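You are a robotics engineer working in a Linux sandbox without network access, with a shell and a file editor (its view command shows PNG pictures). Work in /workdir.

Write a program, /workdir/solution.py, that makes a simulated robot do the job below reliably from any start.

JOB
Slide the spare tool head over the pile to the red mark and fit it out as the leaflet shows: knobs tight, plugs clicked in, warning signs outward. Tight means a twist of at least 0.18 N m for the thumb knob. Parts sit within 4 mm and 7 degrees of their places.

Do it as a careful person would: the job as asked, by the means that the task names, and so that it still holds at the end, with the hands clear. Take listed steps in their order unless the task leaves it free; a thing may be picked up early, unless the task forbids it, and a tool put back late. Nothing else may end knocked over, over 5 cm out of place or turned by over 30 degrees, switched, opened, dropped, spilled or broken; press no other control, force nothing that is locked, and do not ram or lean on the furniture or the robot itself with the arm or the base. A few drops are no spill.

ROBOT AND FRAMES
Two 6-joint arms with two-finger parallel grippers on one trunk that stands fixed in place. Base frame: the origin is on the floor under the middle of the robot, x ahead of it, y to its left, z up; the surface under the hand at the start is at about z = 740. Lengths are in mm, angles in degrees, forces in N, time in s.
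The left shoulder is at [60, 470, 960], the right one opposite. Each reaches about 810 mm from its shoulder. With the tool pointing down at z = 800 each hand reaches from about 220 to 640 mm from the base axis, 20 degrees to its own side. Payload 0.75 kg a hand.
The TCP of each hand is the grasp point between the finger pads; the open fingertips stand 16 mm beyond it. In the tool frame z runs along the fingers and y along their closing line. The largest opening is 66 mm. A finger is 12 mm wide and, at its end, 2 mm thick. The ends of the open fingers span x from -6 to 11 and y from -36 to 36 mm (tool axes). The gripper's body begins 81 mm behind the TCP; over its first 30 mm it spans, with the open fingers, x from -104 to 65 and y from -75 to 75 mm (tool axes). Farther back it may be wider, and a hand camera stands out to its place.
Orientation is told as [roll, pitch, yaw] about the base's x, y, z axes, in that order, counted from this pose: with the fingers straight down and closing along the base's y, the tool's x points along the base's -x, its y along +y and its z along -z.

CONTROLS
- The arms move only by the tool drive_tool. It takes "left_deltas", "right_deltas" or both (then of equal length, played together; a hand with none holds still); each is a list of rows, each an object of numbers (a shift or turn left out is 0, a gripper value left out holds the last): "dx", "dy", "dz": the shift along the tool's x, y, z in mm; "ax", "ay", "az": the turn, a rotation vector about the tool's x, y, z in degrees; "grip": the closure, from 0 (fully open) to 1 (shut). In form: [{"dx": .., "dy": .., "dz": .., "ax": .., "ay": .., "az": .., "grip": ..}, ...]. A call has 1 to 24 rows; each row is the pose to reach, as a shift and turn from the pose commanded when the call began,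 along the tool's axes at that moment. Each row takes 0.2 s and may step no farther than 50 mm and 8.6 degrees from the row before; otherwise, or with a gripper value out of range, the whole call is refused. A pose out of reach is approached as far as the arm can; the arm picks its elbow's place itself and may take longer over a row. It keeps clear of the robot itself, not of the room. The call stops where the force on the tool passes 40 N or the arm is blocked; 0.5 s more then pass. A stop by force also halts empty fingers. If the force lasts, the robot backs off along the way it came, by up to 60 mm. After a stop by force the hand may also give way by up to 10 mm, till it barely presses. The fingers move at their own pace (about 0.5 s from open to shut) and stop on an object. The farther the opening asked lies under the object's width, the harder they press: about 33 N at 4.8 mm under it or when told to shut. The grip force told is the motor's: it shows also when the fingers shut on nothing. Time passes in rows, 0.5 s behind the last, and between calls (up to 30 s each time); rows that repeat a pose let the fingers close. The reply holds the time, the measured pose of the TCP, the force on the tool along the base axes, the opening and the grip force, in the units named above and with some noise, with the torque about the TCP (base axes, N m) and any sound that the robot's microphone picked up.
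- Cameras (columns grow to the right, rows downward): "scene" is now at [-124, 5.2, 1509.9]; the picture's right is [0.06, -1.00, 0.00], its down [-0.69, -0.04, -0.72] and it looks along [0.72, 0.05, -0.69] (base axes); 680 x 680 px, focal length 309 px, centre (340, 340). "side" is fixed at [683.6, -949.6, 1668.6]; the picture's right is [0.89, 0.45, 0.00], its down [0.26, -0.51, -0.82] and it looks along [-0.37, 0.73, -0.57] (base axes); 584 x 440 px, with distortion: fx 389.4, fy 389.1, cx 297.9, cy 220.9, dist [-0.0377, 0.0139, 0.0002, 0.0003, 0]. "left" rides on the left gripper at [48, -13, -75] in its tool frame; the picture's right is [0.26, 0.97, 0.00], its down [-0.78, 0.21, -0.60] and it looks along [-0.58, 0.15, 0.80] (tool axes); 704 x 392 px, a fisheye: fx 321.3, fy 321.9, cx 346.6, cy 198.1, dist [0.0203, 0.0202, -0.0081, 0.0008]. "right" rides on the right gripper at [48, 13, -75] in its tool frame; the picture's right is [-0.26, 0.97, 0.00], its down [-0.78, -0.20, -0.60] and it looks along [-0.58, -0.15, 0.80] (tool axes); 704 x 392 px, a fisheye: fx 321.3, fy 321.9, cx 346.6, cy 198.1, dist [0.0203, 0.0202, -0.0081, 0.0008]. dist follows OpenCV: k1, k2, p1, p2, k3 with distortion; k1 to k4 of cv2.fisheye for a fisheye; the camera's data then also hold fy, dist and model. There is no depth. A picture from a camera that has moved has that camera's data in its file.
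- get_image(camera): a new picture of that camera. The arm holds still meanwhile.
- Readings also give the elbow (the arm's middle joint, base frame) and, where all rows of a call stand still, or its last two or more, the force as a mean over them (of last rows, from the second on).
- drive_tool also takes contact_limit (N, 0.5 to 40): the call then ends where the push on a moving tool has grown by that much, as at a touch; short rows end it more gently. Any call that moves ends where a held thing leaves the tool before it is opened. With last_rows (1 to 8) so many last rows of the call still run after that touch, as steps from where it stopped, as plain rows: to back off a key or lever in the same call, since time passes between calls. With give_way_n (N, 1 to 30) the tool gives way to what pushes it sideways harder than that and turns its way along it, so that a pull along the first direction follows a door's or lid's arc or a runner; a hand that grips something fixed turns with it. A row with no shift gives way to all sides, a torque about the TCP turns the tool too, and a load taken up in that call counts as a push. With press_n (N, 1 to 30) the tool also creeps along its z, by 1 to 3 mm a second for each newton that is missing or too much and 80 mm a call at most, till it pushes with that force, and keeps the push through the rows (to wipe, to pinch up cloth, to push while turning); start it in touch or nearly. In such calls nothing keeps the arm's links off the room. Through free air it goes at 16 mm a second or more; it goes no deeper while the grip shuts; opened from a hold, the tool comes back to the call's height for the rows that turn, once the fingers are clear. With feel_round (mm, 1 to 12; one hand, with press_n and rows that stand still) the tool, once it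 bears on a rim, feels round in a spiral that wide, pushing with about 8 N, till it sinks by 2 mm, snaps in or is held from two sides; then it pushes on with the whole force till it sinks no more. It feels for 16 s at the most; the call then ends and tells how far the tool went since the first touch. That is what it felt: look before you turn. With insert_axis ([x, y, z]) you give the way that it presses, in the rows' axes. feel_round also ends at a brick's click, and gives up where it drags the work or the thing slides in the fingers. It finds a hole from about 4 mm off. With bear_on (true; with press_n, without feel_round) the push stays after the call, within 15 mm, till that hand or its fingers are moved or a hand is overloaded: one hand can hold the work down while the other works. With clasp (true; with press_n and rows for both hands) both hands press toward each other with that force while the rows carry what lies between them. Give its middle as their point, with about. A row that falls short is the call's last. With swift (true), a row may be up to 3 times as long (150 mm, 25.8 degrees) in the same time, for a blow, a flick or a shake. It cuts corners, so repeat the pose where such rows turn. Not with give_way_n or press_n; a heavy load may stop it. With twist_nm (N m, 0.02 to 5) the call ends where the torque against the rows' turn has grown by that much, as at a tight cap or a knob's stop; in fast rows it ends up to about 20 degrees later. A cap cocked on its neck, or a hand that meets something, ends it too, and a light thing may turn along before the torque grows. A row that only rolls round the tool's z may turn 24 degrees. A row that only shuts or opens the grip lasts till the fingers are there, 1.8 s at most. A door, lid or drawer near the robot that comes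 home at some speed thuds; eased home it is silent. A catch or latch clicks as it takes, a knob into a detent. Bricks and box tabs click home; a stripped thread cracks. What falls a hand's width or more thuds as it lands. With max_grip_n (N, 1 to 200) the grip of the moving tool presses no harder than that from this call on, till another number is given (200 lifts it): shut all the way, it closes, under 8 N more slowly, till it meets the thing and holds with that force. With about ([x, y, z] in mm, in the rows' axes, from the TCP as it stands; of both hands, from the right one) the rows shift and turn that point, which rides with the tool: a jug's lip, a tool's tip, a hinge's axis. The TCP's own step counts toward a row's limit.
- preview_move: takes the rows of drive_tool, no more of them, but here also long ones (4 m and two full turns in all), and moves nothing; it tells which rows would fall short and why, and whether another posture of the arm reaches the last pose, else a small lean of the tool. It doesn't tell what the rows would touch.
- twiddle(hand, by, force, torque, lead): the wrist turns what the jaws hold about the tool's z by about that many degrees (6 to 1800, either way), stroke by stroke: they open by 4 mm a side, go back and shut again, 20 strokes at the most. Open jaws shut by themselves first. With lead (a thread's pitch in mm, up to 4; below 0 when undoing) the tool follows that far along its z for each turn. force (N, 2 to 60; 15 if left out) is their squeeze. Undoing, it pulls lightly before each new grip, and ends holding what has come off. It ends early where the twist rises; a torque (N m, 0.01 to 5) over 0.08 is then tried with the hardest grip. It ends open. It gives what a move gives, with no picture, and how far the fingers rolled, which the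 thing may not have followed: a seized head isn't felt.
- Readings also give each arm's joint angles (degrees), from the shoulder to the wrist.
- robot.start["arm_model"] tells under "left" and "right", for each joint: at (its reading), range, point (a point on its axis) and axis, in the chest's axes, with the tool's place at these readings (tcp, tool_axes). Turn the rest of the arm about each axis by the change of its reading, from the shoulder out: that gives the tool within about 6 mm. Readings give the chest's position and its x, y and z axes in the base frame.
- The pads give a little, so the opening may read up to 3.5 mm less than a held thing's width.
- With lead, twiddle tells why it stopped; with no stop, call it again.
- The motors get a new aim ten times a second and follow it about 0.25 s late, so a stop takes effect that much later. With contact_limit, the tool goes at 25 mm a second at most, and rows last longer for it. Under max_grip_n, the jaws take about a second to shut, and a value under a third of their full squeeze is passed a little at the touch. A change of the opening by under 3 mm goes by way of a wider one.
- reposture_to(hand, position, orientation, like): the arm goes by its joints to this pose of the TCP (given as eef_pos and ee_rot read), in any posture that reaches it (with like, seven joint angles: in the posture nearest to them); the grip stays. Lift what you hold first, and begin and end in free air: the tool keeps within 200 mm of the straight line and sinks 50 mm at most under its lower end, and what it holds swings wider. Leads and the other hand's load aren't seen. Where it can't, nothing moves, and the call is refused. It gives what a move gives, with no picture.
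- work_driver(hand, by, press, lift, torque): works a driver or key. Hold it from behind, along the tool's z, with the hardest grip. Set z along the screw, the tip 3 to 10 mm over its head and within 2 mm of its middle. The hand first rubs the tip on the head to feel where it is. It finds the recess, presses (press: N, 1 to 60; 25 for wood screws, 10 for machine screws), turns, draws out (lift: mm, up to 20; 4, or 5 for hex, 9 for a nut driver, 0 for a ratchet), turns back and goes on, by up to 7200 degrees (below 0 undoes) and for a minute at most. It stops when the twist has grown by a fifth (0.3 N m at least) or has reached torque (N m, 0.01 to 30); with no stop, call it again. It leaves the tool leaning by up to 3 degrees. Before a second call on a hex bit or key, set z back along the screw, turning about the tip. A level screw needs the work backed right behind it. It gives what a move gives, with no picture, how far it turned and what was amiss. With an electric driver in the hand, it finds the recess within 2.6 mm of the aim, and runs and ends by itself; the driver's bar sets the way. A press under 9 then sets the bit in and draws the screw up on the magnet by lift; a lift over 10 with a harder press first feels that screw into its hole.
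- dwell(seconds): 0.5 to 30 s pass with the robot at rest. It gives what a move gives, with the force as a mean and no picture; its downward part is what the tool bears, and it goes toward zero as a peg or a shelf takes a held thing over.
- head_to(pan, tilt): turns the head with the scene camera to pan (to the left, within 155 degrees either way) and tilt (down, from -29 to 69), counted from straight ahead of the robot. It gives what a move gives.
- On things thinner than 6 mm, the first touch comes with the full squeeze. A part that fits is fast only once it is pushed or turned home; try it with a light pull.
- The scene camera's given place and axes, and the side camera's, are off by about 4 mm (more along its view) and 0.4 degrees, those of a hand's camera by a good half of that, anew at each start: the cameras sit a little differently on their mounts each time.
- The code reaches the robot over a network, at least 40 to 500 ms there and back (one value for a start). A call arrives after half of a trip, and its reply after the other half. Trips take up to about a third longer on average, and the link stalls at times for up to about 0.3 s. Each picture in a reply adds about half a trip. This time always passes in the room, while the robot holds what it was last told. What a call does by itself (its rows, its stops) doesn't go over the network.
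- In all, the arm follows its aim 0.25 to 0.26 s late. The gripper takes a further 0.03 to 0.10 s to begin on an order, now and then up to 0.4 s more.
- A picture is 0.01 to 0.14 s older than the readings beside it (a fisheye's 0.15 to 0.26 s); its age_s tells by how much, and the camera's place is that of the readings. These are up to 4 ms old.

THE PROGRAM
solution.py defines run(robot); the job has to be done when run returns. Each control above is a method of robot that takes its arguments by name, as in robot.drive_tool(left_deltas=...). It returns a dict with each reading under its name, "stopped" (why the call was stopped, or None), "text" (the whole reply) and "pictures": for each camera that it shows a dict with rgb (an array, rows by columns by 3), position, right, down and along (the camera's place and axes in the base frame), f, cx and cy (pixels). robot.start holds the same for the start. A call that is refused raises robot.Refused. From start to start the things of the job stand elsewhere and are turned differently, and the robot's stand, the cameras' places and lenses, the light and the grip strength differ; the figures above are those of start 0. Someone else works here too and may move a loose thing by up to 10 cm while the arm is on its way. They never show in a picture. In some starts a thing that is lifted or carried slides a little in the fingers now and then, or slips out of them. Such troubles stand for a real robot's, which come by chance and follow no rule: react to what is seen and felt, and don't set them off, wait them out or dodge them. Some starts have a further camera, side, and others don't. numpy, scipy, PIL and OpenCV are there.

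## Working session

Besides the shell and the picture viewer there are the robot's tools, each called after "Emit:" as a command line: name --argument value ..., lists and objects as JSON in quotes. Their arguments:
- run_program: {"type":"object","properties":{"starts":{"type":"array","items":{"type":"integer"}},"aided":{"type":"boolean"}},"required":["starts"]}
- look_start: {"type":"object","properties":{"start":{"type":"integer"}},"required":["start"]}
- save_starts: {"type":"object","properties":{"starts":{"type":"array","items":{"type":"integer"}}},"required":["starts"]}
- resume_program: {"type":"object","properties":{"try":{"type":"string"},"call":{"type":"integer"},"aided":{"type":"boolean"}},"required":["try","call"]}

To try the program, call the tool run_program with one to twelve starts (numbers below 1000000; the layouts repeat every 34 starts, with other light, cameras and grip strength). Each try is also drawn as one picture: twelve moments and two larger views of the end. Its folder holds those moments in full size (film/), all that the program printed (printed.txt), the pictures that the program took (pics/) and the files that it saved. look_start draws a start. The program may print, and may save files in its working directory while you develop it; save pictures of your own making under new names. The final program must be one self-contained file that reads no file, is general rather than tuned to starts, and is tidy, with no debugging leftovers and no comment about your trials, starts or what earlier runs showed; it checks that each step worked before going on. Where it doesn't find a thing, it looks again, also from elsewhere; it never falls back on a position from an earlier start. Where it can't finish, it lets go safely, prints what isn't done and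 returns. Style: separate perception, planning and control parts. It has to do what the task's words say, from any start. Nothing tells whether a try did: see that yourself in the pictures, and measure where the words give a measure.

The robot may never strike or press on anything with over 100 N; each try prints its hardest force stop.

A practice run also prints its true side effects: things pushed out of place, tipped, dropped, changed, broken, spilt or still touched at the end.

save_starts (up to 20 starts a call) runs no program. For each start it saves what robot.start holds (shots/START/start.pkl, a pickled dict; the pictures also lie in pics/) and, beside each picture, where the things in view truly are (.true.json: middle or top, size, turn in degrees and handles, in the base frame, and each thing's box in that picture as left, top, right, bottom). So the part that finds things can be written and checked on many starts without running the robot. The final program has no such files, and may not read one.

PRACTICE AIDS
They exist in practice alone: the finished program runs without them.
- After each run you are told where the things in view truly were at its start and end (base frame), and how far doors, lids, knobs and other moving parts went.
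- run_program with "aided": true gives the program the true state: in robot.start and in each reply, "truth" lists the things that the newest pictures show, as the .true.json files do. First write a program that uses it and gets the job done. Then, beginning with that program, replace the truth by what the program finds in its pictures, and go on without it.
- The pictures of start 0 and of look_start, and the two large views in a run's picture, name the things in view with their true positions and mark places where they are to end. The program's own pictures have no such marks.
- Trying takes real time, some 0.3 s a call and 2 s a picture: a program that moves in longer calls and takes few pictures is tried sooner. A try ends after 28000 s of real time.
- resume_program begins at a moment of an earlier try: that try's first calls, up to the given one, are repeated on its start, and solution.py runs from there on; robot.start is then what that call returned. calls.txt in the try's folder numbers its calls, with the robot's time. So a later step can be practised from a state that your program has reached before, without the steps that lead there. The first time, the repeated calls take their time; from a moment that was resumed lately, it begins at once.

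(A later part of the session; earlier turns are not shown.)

```bash
cd /workdir; cat src/70_hand.py src/24_parts.py
```

```text
# =============================================================================
# Control: a hand that looks, takes, carries and fits parts
# =============================================================================

SEEN = 0.35                 # the least share of a part's edges that a picture has to bear out
BITING, TIGHT = 0.2, 0.29   # N m that the wrist reads, its own friction included, as a knob seats and once it is tight
SEARCH = [0 * UP] * 2 + [radius * rot_z(angle)[:, 0] for radius, count in ((1.0, 6), (2.0, 9))
                         for angle in np.arange(count) * 360 / count]


class Lost(Trouble):
    """A part is not where it was believed."""

    def __init__(self, part, how):
        super().__init__(f"the {part.kind.name} {how}")
        self.part = part


class Hand(Arm):
    """An arm with its camera and planner, and the part that it holds.

    A place is given as a function that tells its pose, since seats ride with the head.
    """

    def __init__(self, robot, side, bench):
        super().__init__(robot, side)
        self.bench, self.planner = bench, Planner(side, self.calibration, bench)
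        self.part, self.hold = None, None       # the held part and its pose in the tool's frame
        self.grasp, self.held_width = 0, 0.0

    # -- looking and moving about ------------------------------------------------

    def look(self):
        """Take a picture, and learn from the fixture in it where the hand and the head truly are."""
        self._follow()
        view, bench = self.picture(), self.bench
        start, doubt = view.pose, self.calibration.doubt(self.joints)
        view.fit = fit_camera(view, bench.fixture(), bench.part_things(), doubt)
        shift = head_shift(view, bench.head, bench.things()[1:])
        if shift:
            bench.move_head(shift)
            view.pose = start
            view.fit = fit_camera(view, bench.fixture(), bench.part_things(), doubt)
        if view.fit:
            self.calibration.learn(self.joints, view.pose, view.fit.covariance)
            self.drift = view.pose @ inverse(self.calibration.camera(self.joints))
        return view

    def _follow(self):
        if self.part:
            self.part.pose = self.tool @ self.hold

    def drive(self, aims, **options):
        done = super().drive(aims, **options)
        self._follow()
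        if self.part and self.width < self.held_width - min(3.0, 0.6 * self.held_width):
            part, self.part = self.part, None
            raise Lost(part, f"slipped out of the {self.side} hand")
        return done

    def go(self, goal):
        """Travel to a pose by a clear way."""
        if self.adrift:
            self.anchor(self.tool)
        load = apply(self.hold, self.part.kind.skin) if self.part else None
        route = self.planner.route(self.tool, goal, self.width, self.bench.things(self.part), load)
        if norm(goal[:3, 3] - self.tool[:3, 3]) > 60:
            self.drift = np.eye(4)
        if not self.travel(route, pace=25 if self.part else 45):
            raise Trouble(f"the {self.side} hand was stopped on its way")

    @property
    def rest(self):
        return self.bench.base @ pose((330, self.outward * 500, 1060), leaning(self.outward * 5, 10))

    def park(self):
        if norm(self.tool[:3, 3] - self.rest[:3, 3]) > 40:
            self.go(self.rest)

    def back_off(self, stance):
        """Let go without strain, and draw the open hand away."""
        self.press(0 * UP, 2)
        self.part = None
        self.set_opening(stance.opening)
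        self.line(shifted(self.tool, stance.way_out))

    # -- the head ------------------------------------------------------------------

    def slide(self, stance):
        """Take the head's red handle and move it along its rails to the mark."""
        self.set_opening(stance.opening)
        self.go(stance.outside)
        self.look()
        handle = apply(stance.tool, PINCH)
        handle[1] = apply(self.bench.head, HANDLE)[1]
        self.line(shifted(stance.tool, handle - apply(stance.tool, PINCH)))
        self.settle(handle, PINCH, vec(1, 1, 3))
        self.set_opening(0, 20)
        start = apply(self.tool, PINCH)
        self.settle(start + (0, self.bench.head_miss, 0), PINCH, vec(3, 0.4, 3))
        self.bench.move_head((apply(self.tool, PINCH) - start)[1])
        self.back_off(stance)
        self.look()

    # -- taking ----------------------------------------------------------------------

    def take(self, part, transfer):
        """Pinch the part lightly, let it turn to the pads as the squeeze grows, and lift it."""
        kind, stance = part.kind, transfer.take
        self.set_opening(stance.opening)
        self.go(stance.outside)
        grasp, width = inverse(part.pose) @ stance.tool, kind.widths[transfer.grasp]
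        self._sight(part, 3.0)
        self.line(part.pose @ grasp)
        try:
            self._sight(part, 1.5)
            self.settle(apply(part.pose @ grasp, PINCH), PINCH, vec(0.7, 0.7, 1.2))
            before = inverse(self.tool) @ part.pose
            self.set_opening(0, 5)
            if width + 0.6 < self.width < stance.width + 4:
                self.glide(3 * UP)
                for squeeze in (8, 12, 18):
                    self.set_opening(0, squeeze)
            self.set_opening(0, 200)
            if not max(1.0, width - 4) < self.width < stance.width + 4:
                raise Lost(part, "was missed by the fingers")
        except Trouble:
            self.back_off(stance)
            raise
        self.part, self.hold = part, centred(before, kind, transfer.grasp)
        self.grasp, self.held_width = transfer.grasp, min(self.width, width - 1)
        self.glide(max(LIFT, self.bench.depth(kind, part.pose) + 18) * UP)
        turned = norm(twist_between(before, self.hold)[3:]) > 5
        self.watch_hold(*[before, blend(before, self.hold, 0.5)] * turned)

    def _sight(self, part, doubt):
        """See where the part is now, unless something hides it from here."""
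        where, fit = fit_standing(self.look(), part, self.bench.things(part), doubt)
        if fit.count >= 15:
            if fit.support < SEEN:
                raise Lost(part, "is not where it was")
            part.pose = where

    def watch_hold(self, *guesses):
        """See how the part lies between the fingers."""
        view, things = self.look(), self.bench.things(self.part)
        hold, fit = max((fit_held(view, self.part.kind, guess, things) for guess in (self.hold, *guesses)),
                        key=lambda pair: pair[1].support)
        if fit.support > SEEN:
            self.hold = hold
        self._follow()

    # -- putting ---------------------------------------------------------------------

    def bring(self, place, tool, height):
        """Carry the part till it hangs straight, at a height over its place. False if it will not."""
        kind = self.part.kind
        for _ in range(5):
            goal = shifted(holding(kind, place(), self.hold, tool), height * UP)
            miss = twist_between(self.tool, goal)
            if (angle_between(goal[:3, 2], tool[:3, 2]) > 25 or self.planner.strain(goal, 1.1) == np.inf
                    or min(self.planner.room(goal, self.width, self.bench.things(self.part))) < 1):
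                return False
            if norm(miss[:3]) > 30:
                self.go(goal)
            elif norm(miss[3:]) > 1.2:
                self.line(goal)
            else:
                return True
            self.watch_hold()
        return norm(miss[3:]) < 2.5

    def tip_miss(self, place):
        """Where the held part's tip is, from where it is to end."""
        tip = self.part.kind.tip
        return apply(self.tool @ self.hold, tip) - apply(place(), tip)

    def shift_tip(self, place, offset, pace=5):
        self.glide(offset - self.tip_miss(place), apply(self.hold, self.part.kind.tip), pace)

    def settle_tip(self, place, offset, slack=0.35):
        tip = self.part.kind.tip
        self.settle(apply(place(), tip) + offset, apply(self.hold, tip), vec(slack, slack, 1.2))

    def stand(self, spot, stance):
        """Stand or lay the part on the table, as straight as its hold allows."""
        part = self.part
        if not self.bring(lambda: spot, stance.tool, 12):
            self.go(shifted(stance.tool, 20 * UP))
            self.watch_hold()
        for height in (3.0, 1.0):
            lowest = apply(part.pose, part.kind.skin)[:, 2].min()
            self.settle(apply(self.tool, PINCH) + (height - lowest) * UP, PINCH, vec(3, 3, 0.8))
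        self.part = None
        self.set_opening(stance.opening)
        self.back_off(stance)
        if spot[2, 2] > 0.9:
            part.pose = pose(part.pose[:3, 3] * (1, 1, 0), aligning(part.pose[:3, 2], UP) @ part.pose[:3, :3])
        else:
            part.pose = self.bench.settled(part.kind, part.pose, 0)

    def put_away(self):
        """Raise the held part clear of the head, and put it on the table."""
        self.line(shifted(self.tool, np.clip(PLATE_TOP + 25 - self.part.pose[2, 3], 15, 90) * UP))
        self.watch_hold()
        rest = plan_rest(self.planner, self.part, self.grasp)
        if rest is None:
            raise Trouble(f"there is no room to put the {self.part.kind.name} down")
        self.stand(*rest)

    def _enter(self, place, stance):
        """Set the part's tip into its hole, or onto its stud. Returns the offset that did it.

        The hold is judged beforehand, where the tip does not merge with the hole's wall.
        """
        kind = self.part.kind
        depth, high = min(5.0, kind.entry - kind.short + 1), kind.entry + 11

        def before():
            return shifted(place() @ kind.slant, kind.lead_in)

        for attempt, aside in enumerate(SEARCH):
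            if attempt:
                self.shift_tip(place, high * UP + kind.lead_in + aside)
                self.watch_hold()
            if not self.bring(before, stance.tool, high):
                raise Trouble(f"the {kind.name} has slid too far in the fingers")
            over = (kind.entry + 3) * UP + aside
            self.settle_tip(place, over)
            self.look()
            self.settle_tip(place, over)
            self.shift_tip(place, (kind.entry - depth) * UP + aside, pace=2.5)
            self.watch_hold()
            if self.tip_miss(place)[2] < kind.entry - depth / 2:
                return self.tip_miss(place) * (1, 1, 0)
            self.shift_tip(place, over + UP)
        raise Trouble(f"the {kind.name} did not go in")

    def fit(self, seat, stance):
        """Put the held part into one of its seats on the head, and let it go."""
        part, kind = self.part, self.part.kind

        def place():
            return self.bench.seat(kind, seat)

        try:
            self._insert(place, stance)
        except Lost:
            if norm((part.pose - place())[:2, 3]) > 6:      # else it may have slid into its seat
                raise
        self.back_off(stance)
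        part.pose, part.seat, part.fast = shifted(place(), THREAD * UP * (kind is KNOB)), seat, self.clicked

    def _insert(self, place, stance):
        kind = self.part.kind
        for _ in range(3):
            self.clicked = False
            aside = self._enter(place, stance)
            if self._push_home(place, aside):
                return
            self.shift_tip(place, (kind.entry + 11) * UP + aside)
            self.watch_hold()
        raise Trouble(f"the {kind.name} did not go home")

    def _push_home(self, place, aside):
        """Lower the part that has entered. True once it has clicked in, or is deep enough to be let go."""
        kind = self.part.kind
        while self.tip_miss(place)[2] > kind.short + 1.5 and not self.clicked:
            height = self.tip_miss(place)[2]
            self.shift_tip(place, max(kind.short, height - 15) * UP + aside)
            if self.tip_miss(place)[2] > height - 1:
                break
        if not kind.clicks:
            return self.tip_miss(place)[2] < kind.short + 4
        for force in (6, 12, 18, 24):
            if not self.clicked:
                self.press(-force * UP)
        return self.clicked

    def square(self, separator, stance):
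        """Push a separator's web flat against the plate's edge, which turns it straight."""
        self.set_opening(2)
        self.go(stance.outside)
        self.look()
        self.line(stance.tool)
        self.settle(apply(stance.tool, PINCH), PINCH, vec(2, 1, 1.5))
        x, _, z = apply(inverse(separator.pose) @ self.tool, finger_skins(self.width)).T
        self.glide(vec(WEB_FLUSH - x[z < SEPARATOR.height].max(), 0, 0), pace=2.5)
        self.press(vec(3, 0, 0))
        self.line(stance.tool)
        self.line(stance.outside)

    def sweep(self, plan):
        """Draw the held guard along the lane behind the frame."""
        for _ in range(2):
            way_in, way_out, cost = plan.path(self.hold)
            if cost == np.inf:
                raise Trouble("the sucker guard has slid too far in the fingers")
            self.go(way_in[0])
            self.watch_hold()
        self.travel(way_in, pace=12)
        self.look()
        self.travel(way_out, pace=3)

    # -- tightening ------------------------------------------------------------------

    def tighten(self, knob, stroke):
        """Turn a knob down its stud, stroke by stroke, till it takes the twist."""
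        planned, middle = knob.pose[:3, 3].copy(), len(stroke.tools) // 2

        def path():
            return pose(knob.pose[:3, 3] - planned) @ stroke.tools

        self.set_opening(stroke.OPENING)
        self.go(shifted(path()[middle], 25 * UP))
        self.look()
        self.line(path()[middle])
        try:
            self.travel(path()[middle::-1], swift=True)
            for _ in range(3 + int(3000 / stroke.sweep)):
                self._sight_knob(knob)
                knob.fast = self._stroke(knob, path(), stroke)
                self.set_opening(stroke.OPENING)
                if knob.fast:
                    return
                self.travel(path()[::-1], swift=True)
            raise Trouble("a thumb knob did not come tight")
        finally:
            self.set_opening(stroke.OPENING)
            self.line(shifted(self.tool, 30 * UP))

    def _sight_knob(self, knob):
        where, fit = fit_seated(self.look(), knob, self.bench.things(knob))
        height = where[2, 3] - self.bench.seat(KNOB, knob.seat)[2, 3]
        if fit.support > SEEN and -1.5 < height < THREAD + 3:
            knob.pose[2, 3] = where[2, 3]

    def _stroke(self, knob, tools, stroke):
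        """Grip the knob and turn it along the poses. True once the twist is that of a tight knob."""
        axis = PINCH * (0, 0, 1)
        self.settle(apply(tools[0], axis), axis, vec(0.6, 0.6, 1.2))
        self.set_opening(0, 200)
        if abs(self.width - KNOB.widths[0]) > 4.5:
            raise Lost(knob, "is not on its stud")
        room = max(0.0, knob.pose[2, 3] - self.bench.seat(KNOB, knob.seat)[2, 3])
        sinks = np.minimum(np.arange(len(tools)) * stroke.STEP / 360 * KNOB_PITCH, room)
        knob.pose[2, 3] -= sinks[-1]
        helix = [shifted(tool, -sink * UP) for tool, sink in zip(tools, sinks)]
        twists, done = [], 1
        while done < len(helix):
            count = 1 if twists else 3 if room - sinks[done] < 1.3 else 16
            self.travel(helix[done:done + count], force=-2 * UP)
            done += count
            twists = twists + [self.twist] if self.twist > BITING and room < 3.5 else []
            if len(twists) > 1 and np.mean(twists[-2:]) > TIGHT + 0.06 or len(twists) > 3 and np.mean(twists) > TIGHT:
                return True
        return False


class Kind:
    """A sort of part. Its frame has the origin at its foot and z along its upright axis."""

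    def __init__(self, name, body, seats, entry, grasps, folds, tint=None, bulk=(0, 0, 0), sides=((1, 0, 0),),
                 short=0.0, relay=3.0, tip=0.0, lead_in=0.0, slant=0.0, clicks=False, slots=()):
        self.name, self.body, self.skin = name, body, body.skin(5.0)
        self.tint, self.bulk = tint, vec(*bulk)         # its colour, and the point where most of that is
        self.rests = [np.eye(4)] + [self._lying(vec(*side)) for side in sides]
        self.seats = [pose(seat) for seat in seats]     # its places on the head
        self.entry = entry          # height over its place at which it is just clear
        self.tip = tip * UP         # the point that meets the hole or the stud
        self.lead_in = vec(-lead_in, 0, 0)      # where it comes down before its place, and is looked at
        self.slant = nudged(np.eye(4), vec(0, 0, 0, 0, slant, 0), self.tip)     # as it is held on its way in
        self.short = short          # height over its place at which it may be let go
        self.clicks = clicks
        self.slots = [pose(slot) for slot in slots]     # where the rack holds it
        self.relay = relay          # the cost of standing it on the table on its way
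        self.grasps, self.sites, self.widths, self.costs = map(np.array, zip(*grasps))
        self.symmetries = np.array([pose(rotation=rot_z(360 * i / folds)) for i in range(folds)])
        self.round = folds > 2
        self.height = body.corners[:, 2].max()
        self.middle = body.middle

    def _lying(self, side):
        """Its pose on a table when it has fallen toward one side."""
        planes = ConvexHull(self.body.skin(2.0)).equations
        facing = planes[planes[:, :3] @ side > 0.1]
        reach = -(facing[:, :3] @ self.skin.mean(0) + facing[:, 3]) / (facing[:, :3] @ side)
        *normal, offset = facing[reach.argmin()]
        return pose(-offset * UP, aligning(vec(*normal), -UP))


def pinches(site, width, azimuth=0, leans=range(-60, 141, 10), best=20, back=0.0, cost=0.0):
    """Grasps of a site on a part, as (tool pose, site, width, cost). back draws the hand back along its fingers."""
    grasps = []
    for lean in leans:
        axes = leaning(azimuth, lean)
        price = cost + back / 4 + abs(lean - best) / 40 + max(0, lean - 45) / 15 + (lean < 0)
        grasps.append((pose(site - axes @ (PINCH + back * UP), axes), site, width, price))
    return grasps


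def top_pinches(height, top, width, cost=0.0, **options):
    """Grasps of a part's top end: a deep one, and for want of room some with the fingertips alone."""
    return [grasp for z, back, more in ((height, 0, 0), (height, 5, 0), (top - 4, 3.5, 1), (top - 3, 5.5, 2))
            for grasp in pinches(z * UP, width, back=back, cost=cost + more, **options)]


def end_pinches(length):
    """Grasps from end to end of a part that lies, good only for laying it down elsewhere."""
    site = length / 2 * UP
    return [(pose(site - axes @ (PINCH + back * UP), axes), site, length, 8 + back / 4)
            for axes in (turn((90, 0, 0)), turn((-90, 0, 0))) for back in (0, 4)]


# Colours against the table's, as log ratios (lightness, red, yellow): the mean and the spread.
BLACK, DARK = vec((-1.1, 0, -0.13), (0.3, 0.12, 0.2)), vec((-0.7, -0.07, -0.27), (0.3, 0.12, 0.15))
BRASS, YELLOW = vec((-0.55, 0.17, 0.52), (0.25, 0.09, 0.2)), vec((-0.1, 0.04, 0.9), (0.3, 0.1, 0.35))
BLUE, PALE = vec((-0.45, -0.32, -0.72), (0.35, 0.17, 0.27)), vec((-0.2, -0.05, -0.22), (0.3, 0.08, 0.1))


def pair(x, y, z):
    return [(x, -y, z), (x, y, z)]


def make_sucker(name, cup, shank, flange, grip, colours, tint, place):
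    shell, band, rubber = colours
    body = Body(2.0).lathe([
        (cup, 0, rubber), (cup, 0.9, rubber), (4, 5.7, "brass"), (4, 12.5, shell),
        (shank - 4.25, 12.5, shell), (shank, 17.6, shell), (shank, 46.8, shell), (flange, 46.8, shell),
        (flange, 49.9, shell), (flange - 0.75, 50.6, shell), (grip, 50.6, shell), (grip, 63.9, band),
        (grip, 69, shell), (grip, 71.6, shell), (grip - 1, 72.9, shell), (4.1, 73.4, "brass")])
    return Kind(name, body, pair(*place, PLATE_TOP - 46.8), 46.8, top_pinches(63, 72.5, 2 * grip), 36,
                tint, (0, 0, 44))


def make_plug(name, stem, radius, spot, colour, tint, places):
    top = stem + 22.4
    body = Body(1.5).lathe([
        (2.6, 0, "bronze"), (3.9, 2.3, "bronze"), (3.9, stem, colour), (radius, stem, colour),
        (radius, top - 1.75, colour), (radius - 1.1, top, colour), (spot, top + 0.35, "dark")])
    grasps = top_pinches(stem + 14, top - 1, 2 * radius) + end_pinches(top)
    return Kind(name, body, [vec(*place) - stem * UP for place in places], stem, grasps, 36,
                tint, (0, 0, stem + 10), relay=8, clicks=True)


KNOB_GRIP, KNOB_PITCH, THREAD = vec(0, 0, 22), 1.0, 6.4     # THREAD: its way from first bite to seat


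def make_knob():
    body = Body(1.5).lathe([(10, 0, "dark"), (10, 4.2, "dark"), (7.5, 4.2, "dark"), (7.5, 15.2, "dark"),
                            (15, 15.2, "dark"), (15, 25.7, "dark"), (13, 28.3, "lid")])
    grasps = top_pinches(KNOB_GRIP[2], 26.5, 30, best=10) + end_pinches(28.3)
    grasps += pinches(18 * UP, 30, leans=range(120, 181, 10), back=4)
    return Kind("thumb knob", body, pair(-58.1, 86, PLATE_TOP + 3.2), STUD_TOP - PLATE_TOP - 3.2, grasps, 36,
                DARK, (0, 0, 19), [(1, 0, 0), (0, 0, 1)], short=THREAD)


def make_separator():
    body = Body(2.5)
    for xs, zs in (((-16.2, 10.9), (65.1, 68.6)), ((-16.2, -13.1), (7.1, 65.1)), ((-44.7, -13.1), (5, 7.1))):
        body.box(xs, (-11.85, 11.85), zs, edges=False)
    body.strip([(10.9, 65.1), (10.9, 68.6), (-16.2, 68.6), (-16.2, 7.1), (-44.7, 7.1), (-44.7, 5),
                (-13.1, 5), (-13.1, 65.1)], 11.85).circle(0, 0, 68.6, 3.9)
    body.box((-44.3, -9.6), (-13, 13), (0, 5)).lathe([(9.4, 8.6, "dark"), (9.4, 15.8, "dark")], -34, 0)
    body.lines([(-16.3, y, z) for y, z in ((3.1, 22.2), (3.1, 54.8), (-3.1, 54.8), (-3.1, 22.2))], True)
    grasps = pinches(vec(-15, 0, 68), 24, best=25) + pinches(vec(-12, 0, 70), 24, 180, best=0, cost=1)
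    for x, azimuth in itertools.product((-14, -4, 5), (0, 180)):
        grasps += pinches(vec(x, 0, 66.5), 24, azimuth, back=4.5, cost=1.5 + (x + 14) / 20)
    for (y, back), azimuth in itertools.product(((0, 0), (0, 4.5), (-7, 4.5), (7, 4.5)), (90, -90)):
        grasps += pinches(vec(-2.6, y, 67), 27, azimuth, back=back, cost=1.5 + abs(y) / 7)
    return Kind("sheet separator", body, pair(-58.1, 86, PLATE_TOP - 65.3), STUD_TOP - PLATE_TOP,
                grasps, 1, YELLOW, (-10, 0, 60), [(1, 0, 0), (-1, 0, 0), (0, 1, 0), (0, -1, 0)],
                short=9.5, tip=65.3, lead_in=14, slant=2.5)


def make_guide():
    body = Body(2.5).box((-8.6, 8.6), (-12.6, 12.6), (52.1, 73.1))
    body.box((-3.75, 3.75), (-9.6, 9.6), (0, 52.1))
    grasps = top_pinches(66, 72, 25.5, cost=1.5) + top_pinches(66, 72, 17.5, azimuth=90)
    return Kind("rear guide", body, pair(-16, 123, PLATE_TOP - 52.1), 52.1, grasps, 2,
                DARK, (0, 0, 61), [(1, 0, 0), (0, 1, 0)], short=4, relay=8, lead_in=24,
                slots=[(5, -310, 0), (5, -400, 0)])


def make_guard():
    body = Body(3.0).box((-1.9, 1.9), (-44.9, 44.9), (0, 47))
    for side in (1, -1):
        body.lines([(-2, side * y, z) for y, z in
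                    ((6.1, 15.4), (32.1, 15.4), (32.1, 42.9), (6.1, 42.9))], True)
    grasps = [grasp for azimuth in (90, -90) for y in (0, -20, 20) for grasp in
              pinches(vec(0, y, 43), 4, azimuth, cost=abs(y) / 20)]
    for end, z in itertools.product((1, -1), (25, 38)):     # by its ends, for sweeping
        grasps += pinches(vec(0, 42 * end, z), 4, 90 * end, leans=(-35, -45))
    return Kind("sucker guard", body, [(-36, 0, PLATE_TOP)], 13.9, grasps, 1, DARK, (0, 0, 30),
                slots=[(75, -355, 0)])


SEPARATOR, KNOB, GUIDE, GUARD = make_separator(), make_knob(), make_guide(), make_guard()
FORWARDER = make_sucker("forwarding sucker", 12, 12.5, 17, 11.7, ("pale", "green", "green"), PALE, (-8, 74))
LIFTER = make_sucker("lifting sucker", 9, 9.45, 14, 8.65, ("dark", "dark", "dark"), BLACK, (-10, 24))
VALVE = make_plug("vacuum valve", 19.4, 12.1, 7.4, "blue", BLUE, [(46, -30, CARRIAGE_TOP)])
NOZZLE = make_plug("blower nozzle", 23.7, 8.05, 4.9, "brass", BRASS, pair(-58, 22, PLATE_TOP))

# Things that the hand works on and does not carry: the head's handle, and the front of a fitted separator.
GRIP = Kind("red handle", Body(3).lathe([(12, -15, "red"), (12, 12, "red")]), [], 0,
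            pinches(0 * UP, 24, leans=range(-20, 71, 10)), 36)
WEB = Kind("web", SEPARATOR.body, [], 0, pinches(vec(-32, 0, 63), 0, leans=range(20, 61, 10), best=30), 1)
WEB_FLUSH = -15.0           # the x of a separator's front when its web lies against the head's plate

# The leaflet's steps after the slide, in its order.
STEPS = [[SEPARATOR], [KNOB], [LIFTER, FORWARDER], [VALVE, NOZZLE], [GUARD, GUIDE]]
KINDS = sum(STEPS, [])
```

```bash
cd /workdir; cat e1.py; cat e3.py; cat src/22_fixture.py; cat lg.py; cat dev.py
```

```text
# experiment harness (dev only)
import os,pickle,sys,time,traceback
sys.path.insert(0,'/workdir')
from lay import ab
np.set_printoptions(suppress=True,precision=2,linewidth=170)
N=[0]; _log=open('log.txt','w')
def log(*a): print(*a,file=_log,flush=True)
def f2(x): return '['+' '.join(f'{v:.1f}' for v in np.ravel(x))+']'
def snd(r): return [l[:200] for l in r['text'].split('\n') if l and not l.startswith(('left_','right_','time_s','chest','head pan','stops so far','left joints','right joints'))]
def save(v,tag,**extra):
    os.makedirs('cap',exist_ok=True); N[0]+=1
    pickle.dump(dict(rgb=v.rgb,focal=v.focal,centre=v.centre,warp=v.warp,pose=v.pose,mount=v.mount,width=v.width,head=JOB[0].bench.head[1,3],**extra),open(f'cap/{N[0]:03d}_{tag}.pkl','wb')); return N[0]
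def wrap_(owner,name,after=None,before=None):
    f=getattr(owner,name) if not isinstance(owner,dict) else owner[name]
    def g(*a,**k):
        if before: before(*a,**k)
        r=f(*a,**k)
        if after: after(r,*a,**k)
        return r
    if isinstance(owner,dict): owner[name]=g
    else: setattr(owner,name,g)
G=globals(); JOB=[None]; T0=time.time(); _print=print
def print(*a,**k):
    if 'file' not in k: log('>>>',*a)
    _print(*a,**k)
def now(): return max(h.reading['time_s'] for h in JOB[0].hands.values())
def _held(r,v,kind,hold,screens):
    h,f=r; p=pose(apply(inverse(hold),PINCH)); n=save(v,'held',kind=kind.name,where=v.tool@h)
    log(f'   [{n}] held',f2(twist_between(hold@p,h@p)),round(f.support,2),f.count,'cam',v.fit and round(v.fit.support,2),'w',v.width)
wrap_(G,'fit_held',_held)
def _stand(r,v,part,screens,*x,**k):
    w,f=r; n=save(v,'pre',kind=part.kind.name,where=w); log(f'   [{n}] pre',f2(twist_between(part.pose,w)),round(f.support,2),f.count,'cam',v.fit and (round(v.fit.support,2),v.fit.count))
wrap_(G,'fit_standing',_stand)
def _drive(r,a,*x,**k):
    s=snd(a.reading)
    if s: log('   !',a.side,a.reading['time_s'],s)
wrap_(Arm,'drive',_drive)
wrap_(Hand,'shift_tip',lambda r,a,place,off,*x,**k: log('   tip to',f2(off),f2(a.tip_miss(place)),a.read('wrist_force')))
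wrap_(Hand,'settle_tip',lambda r,a,place,off,*x,**k: log('   settle',f2(off),f2(a.tip_miss(place)-off)))
def _seated(r,v,part,screens):
    w,f=r; n=save(v,'seated',kind=part.kind.name,where=w); log(f'   [{n}] seated',ab[part.kind.name],f2(twist_between(part.pose,w)),'z',round(w[2,3],1),round(f.support,2),f.count,'cam',v.fit and round(v.fit.support,2))
wrap_(G,'fit_seated',_seated)
wrap_(Bench,'move_head',lambda r,b,d:log('   HEAD moved',round(d,1),'to',round(b.head[1,3],1)))
wrap_(Arm,'press',lambda r,a,F,*x:norm(F) and log('   press',F[2],a.read('wrist_force'),f2(a.tool[:3,3])))
wrap_(Arm,'travel',lambda r,a,T,force=0*UP,**k:norm(force) and log('    twist',round(a.twist,2),a.read('wrist_force'),a.width,a.read('finger_force')))
wrap_(Job,'__init__',lambda r,j,robot:JOB.__setitem__(0,j))
wrap_(Job,'locate',lambda r,j:log('located',j.busy.side,now(),f2(j.bench.base[:3,3])))
wrap_(Job,'calibrate',lambda V,j,h:log('cal',h.side,[v.fit and round(v.fit.support,2) for v in V],f2(h.calibration.errors[:6])))
wrap_(Survey,'add',lambda r,s,v:save(v,'sv',fit=v.fit and v.fit.support))
wrap_(Job,'search',lambda r,j,s,w:log('== searched',len(s.views),N[0],now(),' '.join(ab[p.kind.name]+f2(p.pose[:3,3].round()).replace('.0','')+'L'*int(p.pose[2,2]<.9) for p in j.bench.parts if p.seat is None),'missing',[ab[k.name] for k in KINDS if j.bench.missing(k)]))
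def _st(s): return f"{angle_between(s.tool[:3,2],-UP):.0f}/{heading(-s.tool[:2,0]):.0f}"
SEAT=[0,1]
wrap_(Job,'deliver',before=lambda j,part,seat,ts:SEAT.__setitem__(slice(0,2),[seat,len(ts)]))
wrap_(Job,'fetch',before=lambda j,part,g,ts,sw:SEAT.__setitem__(slice(0,2),['F',len(ts)]))
wrap_(Job,'handling',before=lambda j,part,t:log('==',ab[part.kind.name],SEAT[0],t.side,SEAT[1],'g',t.grasp,_st(t.take),_st(t.put),'cost',round(t.cost,1),'t',now()))
wrap_(Arm,'set_opening',lambda r,a,w,sq=None:sq and sq<200 and log('   squeeze',sq,a.width))
def _sweep(hand,plan):
    log('== sweep 0',hand.side,'1 t',now()); tr=hand.travel
    def travel(T,pace=45,**k):
        if pace!=3: return tr(T,pace=pace,**k)
        for i in range(0,len(T),2):
            ok=tr(T[i:i+2],pace=pace,**k); v=hand.picture(); n=save(v,'sweep',kind=GUARD.name,where=hand.part.pose)
            log(f'   [{n}] sweep',f2(twist_between(T[i:i+2][-1],hand.tool)),f2(hand.part.middle),'low',round(apply(hand.part.pose,GUARD.skin)[:,2].min(),1),hand.read('wrist_force'))
        return ok
    hand.travel=travel
    try: _sw(hand,plan)
    finally: del hand.travel
_sw=Hand.sweep; Hand.sweep=_sweep
wrap_(Hand,'tighten',before=lambda a,k,st:log('== tighten',st.side,st.lean,st.sweep,'t',now()))
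wrap_(Hand,'slide',before=lambda a,st:log('== slide',a.side,_st(st),'t',now()))
wrap_(Hand,'square',before=lambda a,p,st:log('== square 0',a.side,'1',_st(st),'t',now()))
TR={}
def _truth(v,a):
    T=a.robot.last.get('truth') or []
    h=[t for t in T if t['name']=='spare tool head']
    for t in T:
        if 'centre' not in t or t['name']=='spare tool head': continue
        c=np.array(t['centre'],float); old=TR.setdefault(t['name'],[])
        if not any(norm(c-o)<4 for o in old):
            near=any(H.part and norm(apply(H.bench.base,c)-H.part.middle)<25 for H in JOB[0].hands.values())
            if not near and now()>150: log('   TRUTH',t['name'],apply(a.bench.base,c).round())
            old.append(c)
wrap_(Arm,'picture',_truth)
class Spy:
    def __init__(s,r): s._r=r; s.last={}
    def __getattr__(s,n): return getattr(s._r,n)
    def get_image(s,**k): s.last=s._r.get_image(**k); return s.last
_run=run
def run(robot):
    try: _run(Spy(robot))
    except Exception: log(traceback.format_exc())
    log('real time',round(time.time()-T0),'robot',now(),'MB',__import__('resource').getrusage(0).ru_maxrss//1024,'cpu',round(time.process_time()))
def _work(j):
    j.locate(); j.survey(); j.slide_head(1.5)
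    hard=[p for p in j.bench.parts if in_lane(p) and Delivery(j.planners,p).plan(0)[1]==np.inf and Delivery(j.planners,p).plan(len(p.kind.seats)-1)[1]==np.inf]
    log('hard',[ab[p.kind.name] for p in hard])
    k=hard[0].kind if hard else SEPARATOR
    if hard:
        k.seats=k.seats; keep=[p for p in j.bench.loose(k) if p is not hard[0]]
        for p,n in zip(keep,[0]): p.seat=1-int(hard[0].middle[1]>0); p.fast=True
    j.fit_all(k)
    j.fit_all(GUARD)
Job.work=_work


# The fixture, about the table point under the head. The frame and the racks are
# given about the head's first place, with x ahead and y to the left.
TRAVEL = 40.0                   # of the head, toward -y, from its first place to the mark
PLATE_TOP, CARRIAGE_TOP, STUD_TOP = 100.0, 111.9, 115.0
HANDLE = vec(46, 30, 138)


def make_head():
    head = Body(4.0)
    head.box((-70, 15.9), (-140, 140), (86, PLATE_TOP))
    head.box((16, 78.8), (-54.9, 54.9), (86, CARRIAGE_TOP), edges=False)
    head.rectangle((16, 78.8), (-54.9, 54.9), CARRIAGE_TOP).circle(46, -30, CARRIAGE_TOP, 4.3)
    head.lines([(70.3, 4, 114.6), (84.8, 0, 114.6), (70.3, -4, 114.6)], True)
    head.lathe([(7, CARRIAGE_TOP, "steel"), (7, 122.2, "steel"), (10.1, 122.2, "red"), (11.9, 126.3, "red"),
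                (11.9, 147.6, "red"), (8.9, 152.2, "red")], *HANDLE[:2])
    for side in (1, -1):
        for x, y, radius in ((-8, 74, 13.4), (-10, 24, 10.4), (-58, 22, 4.3)):
            head.circle(x, side * y, PLATE_TOP, radius)
        head.rectangle((-20.9, -11.1), (side * 112.1, side * 133.9), PLATE_TOP)
        head.lathe([(2.4, PLATE_TOP, "steel"), (2.4, STUD_TOP, "steel")], -58.1, side * 86)
        clip = [(-36 + x, side * y) for x, y in ((-7.4, 38.2), (-2.8, 38.2), (-2.8, 46.3), (2.8, 46.3),
                                                 (2.8, 38.2), (7.4, 38.2), (7.4, 50.9), (-7.4, 50.9))]
        for a, b in ((0, 2), (3, 5), (7, 3), (2, 6)):
            head.box(*zip(clip[a], clip[b]), (PLATE_TOP, 113.9), edges=False)
        for z in (PLATE_TOP, 113.9):
            head.lines([(*corner, z) for corner in clip], True)
        for corner in clip:
            head.lines([(*corner, PLATE_TOP), (*corner, 113.9)])
    return head


def make_frame():
    frame, middle = Body(9.0), -TRAVEL / 2

    def across(half):
        return middle - half, middle + half

    frame.box((-89.5, 95.5), across(204), (0, 9.8))
    frame.box((-64.9, 50.6), across(170), (9.8, 45.6))
    frame.box((78.3, 100.3), across(198.1), (108, 112.6))
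    for side in (1, -1):
        frame.box((18.8, 99.3), (middle + side * 182.7, middle + side * 197.3), (9.8, 107.2))
    for x in (31, 62):
        frame.box((x - 5, x + 5), across(182), (91, 101), edges=False)
    frame.step = 4.0
    return frame.lines([(99.5, 9 - TRAVEL, 112.8), (83.3, -TRAVEL, 112.8), (99.5, -9 - TRAVEL, 112.8)])


def make_racks():
    racks = Body(9.0)
    racks.box((-20, 100), (-440.2, -270.2), (0, 15.5))
    racks.box((-130.2, 89.4), (230.2, 400.4), (0, 27.7))
    return racks


HEAD, FRAME, RACKS = make_head(), make_frame(), make_racks()

# The leaflet leans back on a prop. Till it has been seen, the hands keep out of all its room.
LEAFLET = Body(9.0).hull(vec(*[(x, y, z) for y in (-210, 210) for x, z in ((0, 0), (132, 265), (136, 0))]))
LEAFLET.lines([(0, -210, 0), (0, 210, 0), (132, 210, 265), (132, -210, 265)], True)
LEAFLET_ROOM = Body(10.0).hull(vec(*[(x, y, z) for y in (-370, 190)
                                     for x, z in ((110, 0), (240, 270), (430, 270), (430, 0))]))

TABLE_XS, TABLE_YS = (-240, 300), (-570, 555)       # the part of the table that is searched

# In the base frame: the robot's trunk, and the table's height.
TRUNK = Body(10.0).box((-200, 125), (-650, 650), (840, 925), edges=False)
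TRUNK.box((-200, 200), (-160, 160), (0, 880), edges=False)
TABLE_TOP = 740.0
"summary of runs: python lg.py RUN"
import sys,glob,re
for d in sorted(glob.glob(f'runs/{sys.argv[1]}*')):
    out=[]; cur=None
    for l in open(d+'/log.txt'):
        if l.startswith('== searched'): out.append('S('+l.split()[2]+l[l.index('missing')+7:].strip().replace('[]','')+')')
        elif l.startswith('== slide'): out.append('slide')
        elif l.startswith('== tighten'): w=l.split(); cur=[f'T{w[2][0]}{w[3]}',0,'']; out.append(cur)
        elif l.startswith('=='): w=l.split(); cur=[w[1]+w[2]+w[3][0]+'+'*(int(w[4])-1),0,'']; out.append(cur)
        elif l.startswith('>>>'): out.append('<'+l[4:].strip().replace('Trying again: ','')+'>')
        elif 'tip to' in l and cur and cur[0][0]!='T':
            m=re.findall(r'-?\d+\.\d',l); 
            if prev.startswith('   settle'): cur[1]+=1
        elif 'twist' in l and cur: cur[2]=':'+l.split()[1]
        elif l.startswith('   !') and 'snap' not in l: out.append('!'+l[l.index('['):][:70].strip())
        elif l.startswith('real') or 'Error' in l: out.append(l.strip())
        prev=l
    print(d[5:],' '.join(o if isinstance(o,str) else o[0]+(f'x{o[1]}' if o[1]>1 else '')+o[2] for o in out))
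import build,pickle,os,sys,time,glob,json
build.load(globals())
from zoom import zoom
from mont import mont
np.set_printoptions(suppress=True,precision=2,linewidth=170)
R0=np.diag([-1.,1,-1])
def cap(f):
    d=pickle.load(open(f,'rb')); v=View(d['pic']); v.state=d['state']; v.side=d['side']; v.truth=d.get('truth'); v.width=v.state[v.side+'_width']
    v.rtool=pose(v.state[v.side+'_eef_pos'],Rotation.from_euler('xyz',v.state[v.side+'_ee_rot'],degrees=True).as_matrix()@R0)
    v.mount=inverse(v.rtool)@v.read_pose; v.name=os.path.basename(f)[:-4]
    return v
def overlay(v,sets,box=(0,0,704,392),s=2,gam=.7,flip=True,step=0):
    box=[int(b) for b in box]; box=[max(box[0],0),max(box[1],0),min(box[2],704),min(box[3],392)]
    im=zoom(v.rgb,box,s,gam,step)
    for P,c in zip(sets,[(0,255,0),(255,0,255),(0,0,255),(255,255,0),(0,255,255)]*9):
        for u in (v.project(P) if P.shape[-1]==3 else P): cv2.circle(im,tuple(((u-box[:2]+.5)*s*16-8).astype(int)),int(12 if s<3 else 16 if s<5 else 28),c,-1,cv2.LINE_AA,4)
    return np.ascontiguousarray(im[::-1,::-1]) if flip else im
def around(v,P,m=15):
    u=v.project(P); return (*(u.min(0)-m),*(u.max(0)+m))
def sheet(ims,dst='v/a.png',cols=2): mont(ims,dst,cols,1,1)
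def load(f):
    d=pickle.load(open(f,'rb')); P=d['pose']
    v=View(dict(rgb=d['rgb'],f=d['focal'][0],fy=d['focal'][1],cx=d['centre'][0],cy=d['centre'][1],dist=d['warp'],right=P[:3,0],down=P[:3,1],along=P[:3,2],position=P[:3,3]),d['width']); v.mount=d['mount']; v.d=d; v.name=os.path.basename(f)[:-4]; return v
def caps(run,pat=''): return [load(f) for f in sorted(glob.glob(f'runs/{run}*/cap/*{pat}*.pkl'))]
BYNAME={k.name:k for k in KINDS}
def show(run,nums,s=1,cols=2,box=None,head=-40,dst='v/a.png',fix=True):
    ims=[]
    for v in caps(run):
        if int(v.name[:3]) not in nums: continue
        sets=[np.zeros((0,3))]*2
        th=[(BYNAME[v.d['kind']].body,v.d['where'])] if 'kind' in v.d else []
        if fix: sets=[visible_edges(v,[(HEAD,pose((0,head,0)))],v.fingers()+th)[0],visible_edges(v,[(FRAME,np.eye(4)),(RACKS,np.eye(4))],v.fingers()+th+[(HEAD,pose((0,head,0)))])[0]]
        if th: sets.append(visible_edges(v,th,v.fingers())[0])
        im=overlay(v,sets,box or (0,0,704,392),s=s); cv2.putText(im,v.name,(5,18),0,.6,(0,255,255),2); ims.append(im)
    sheet(ims,dst,cols)
```

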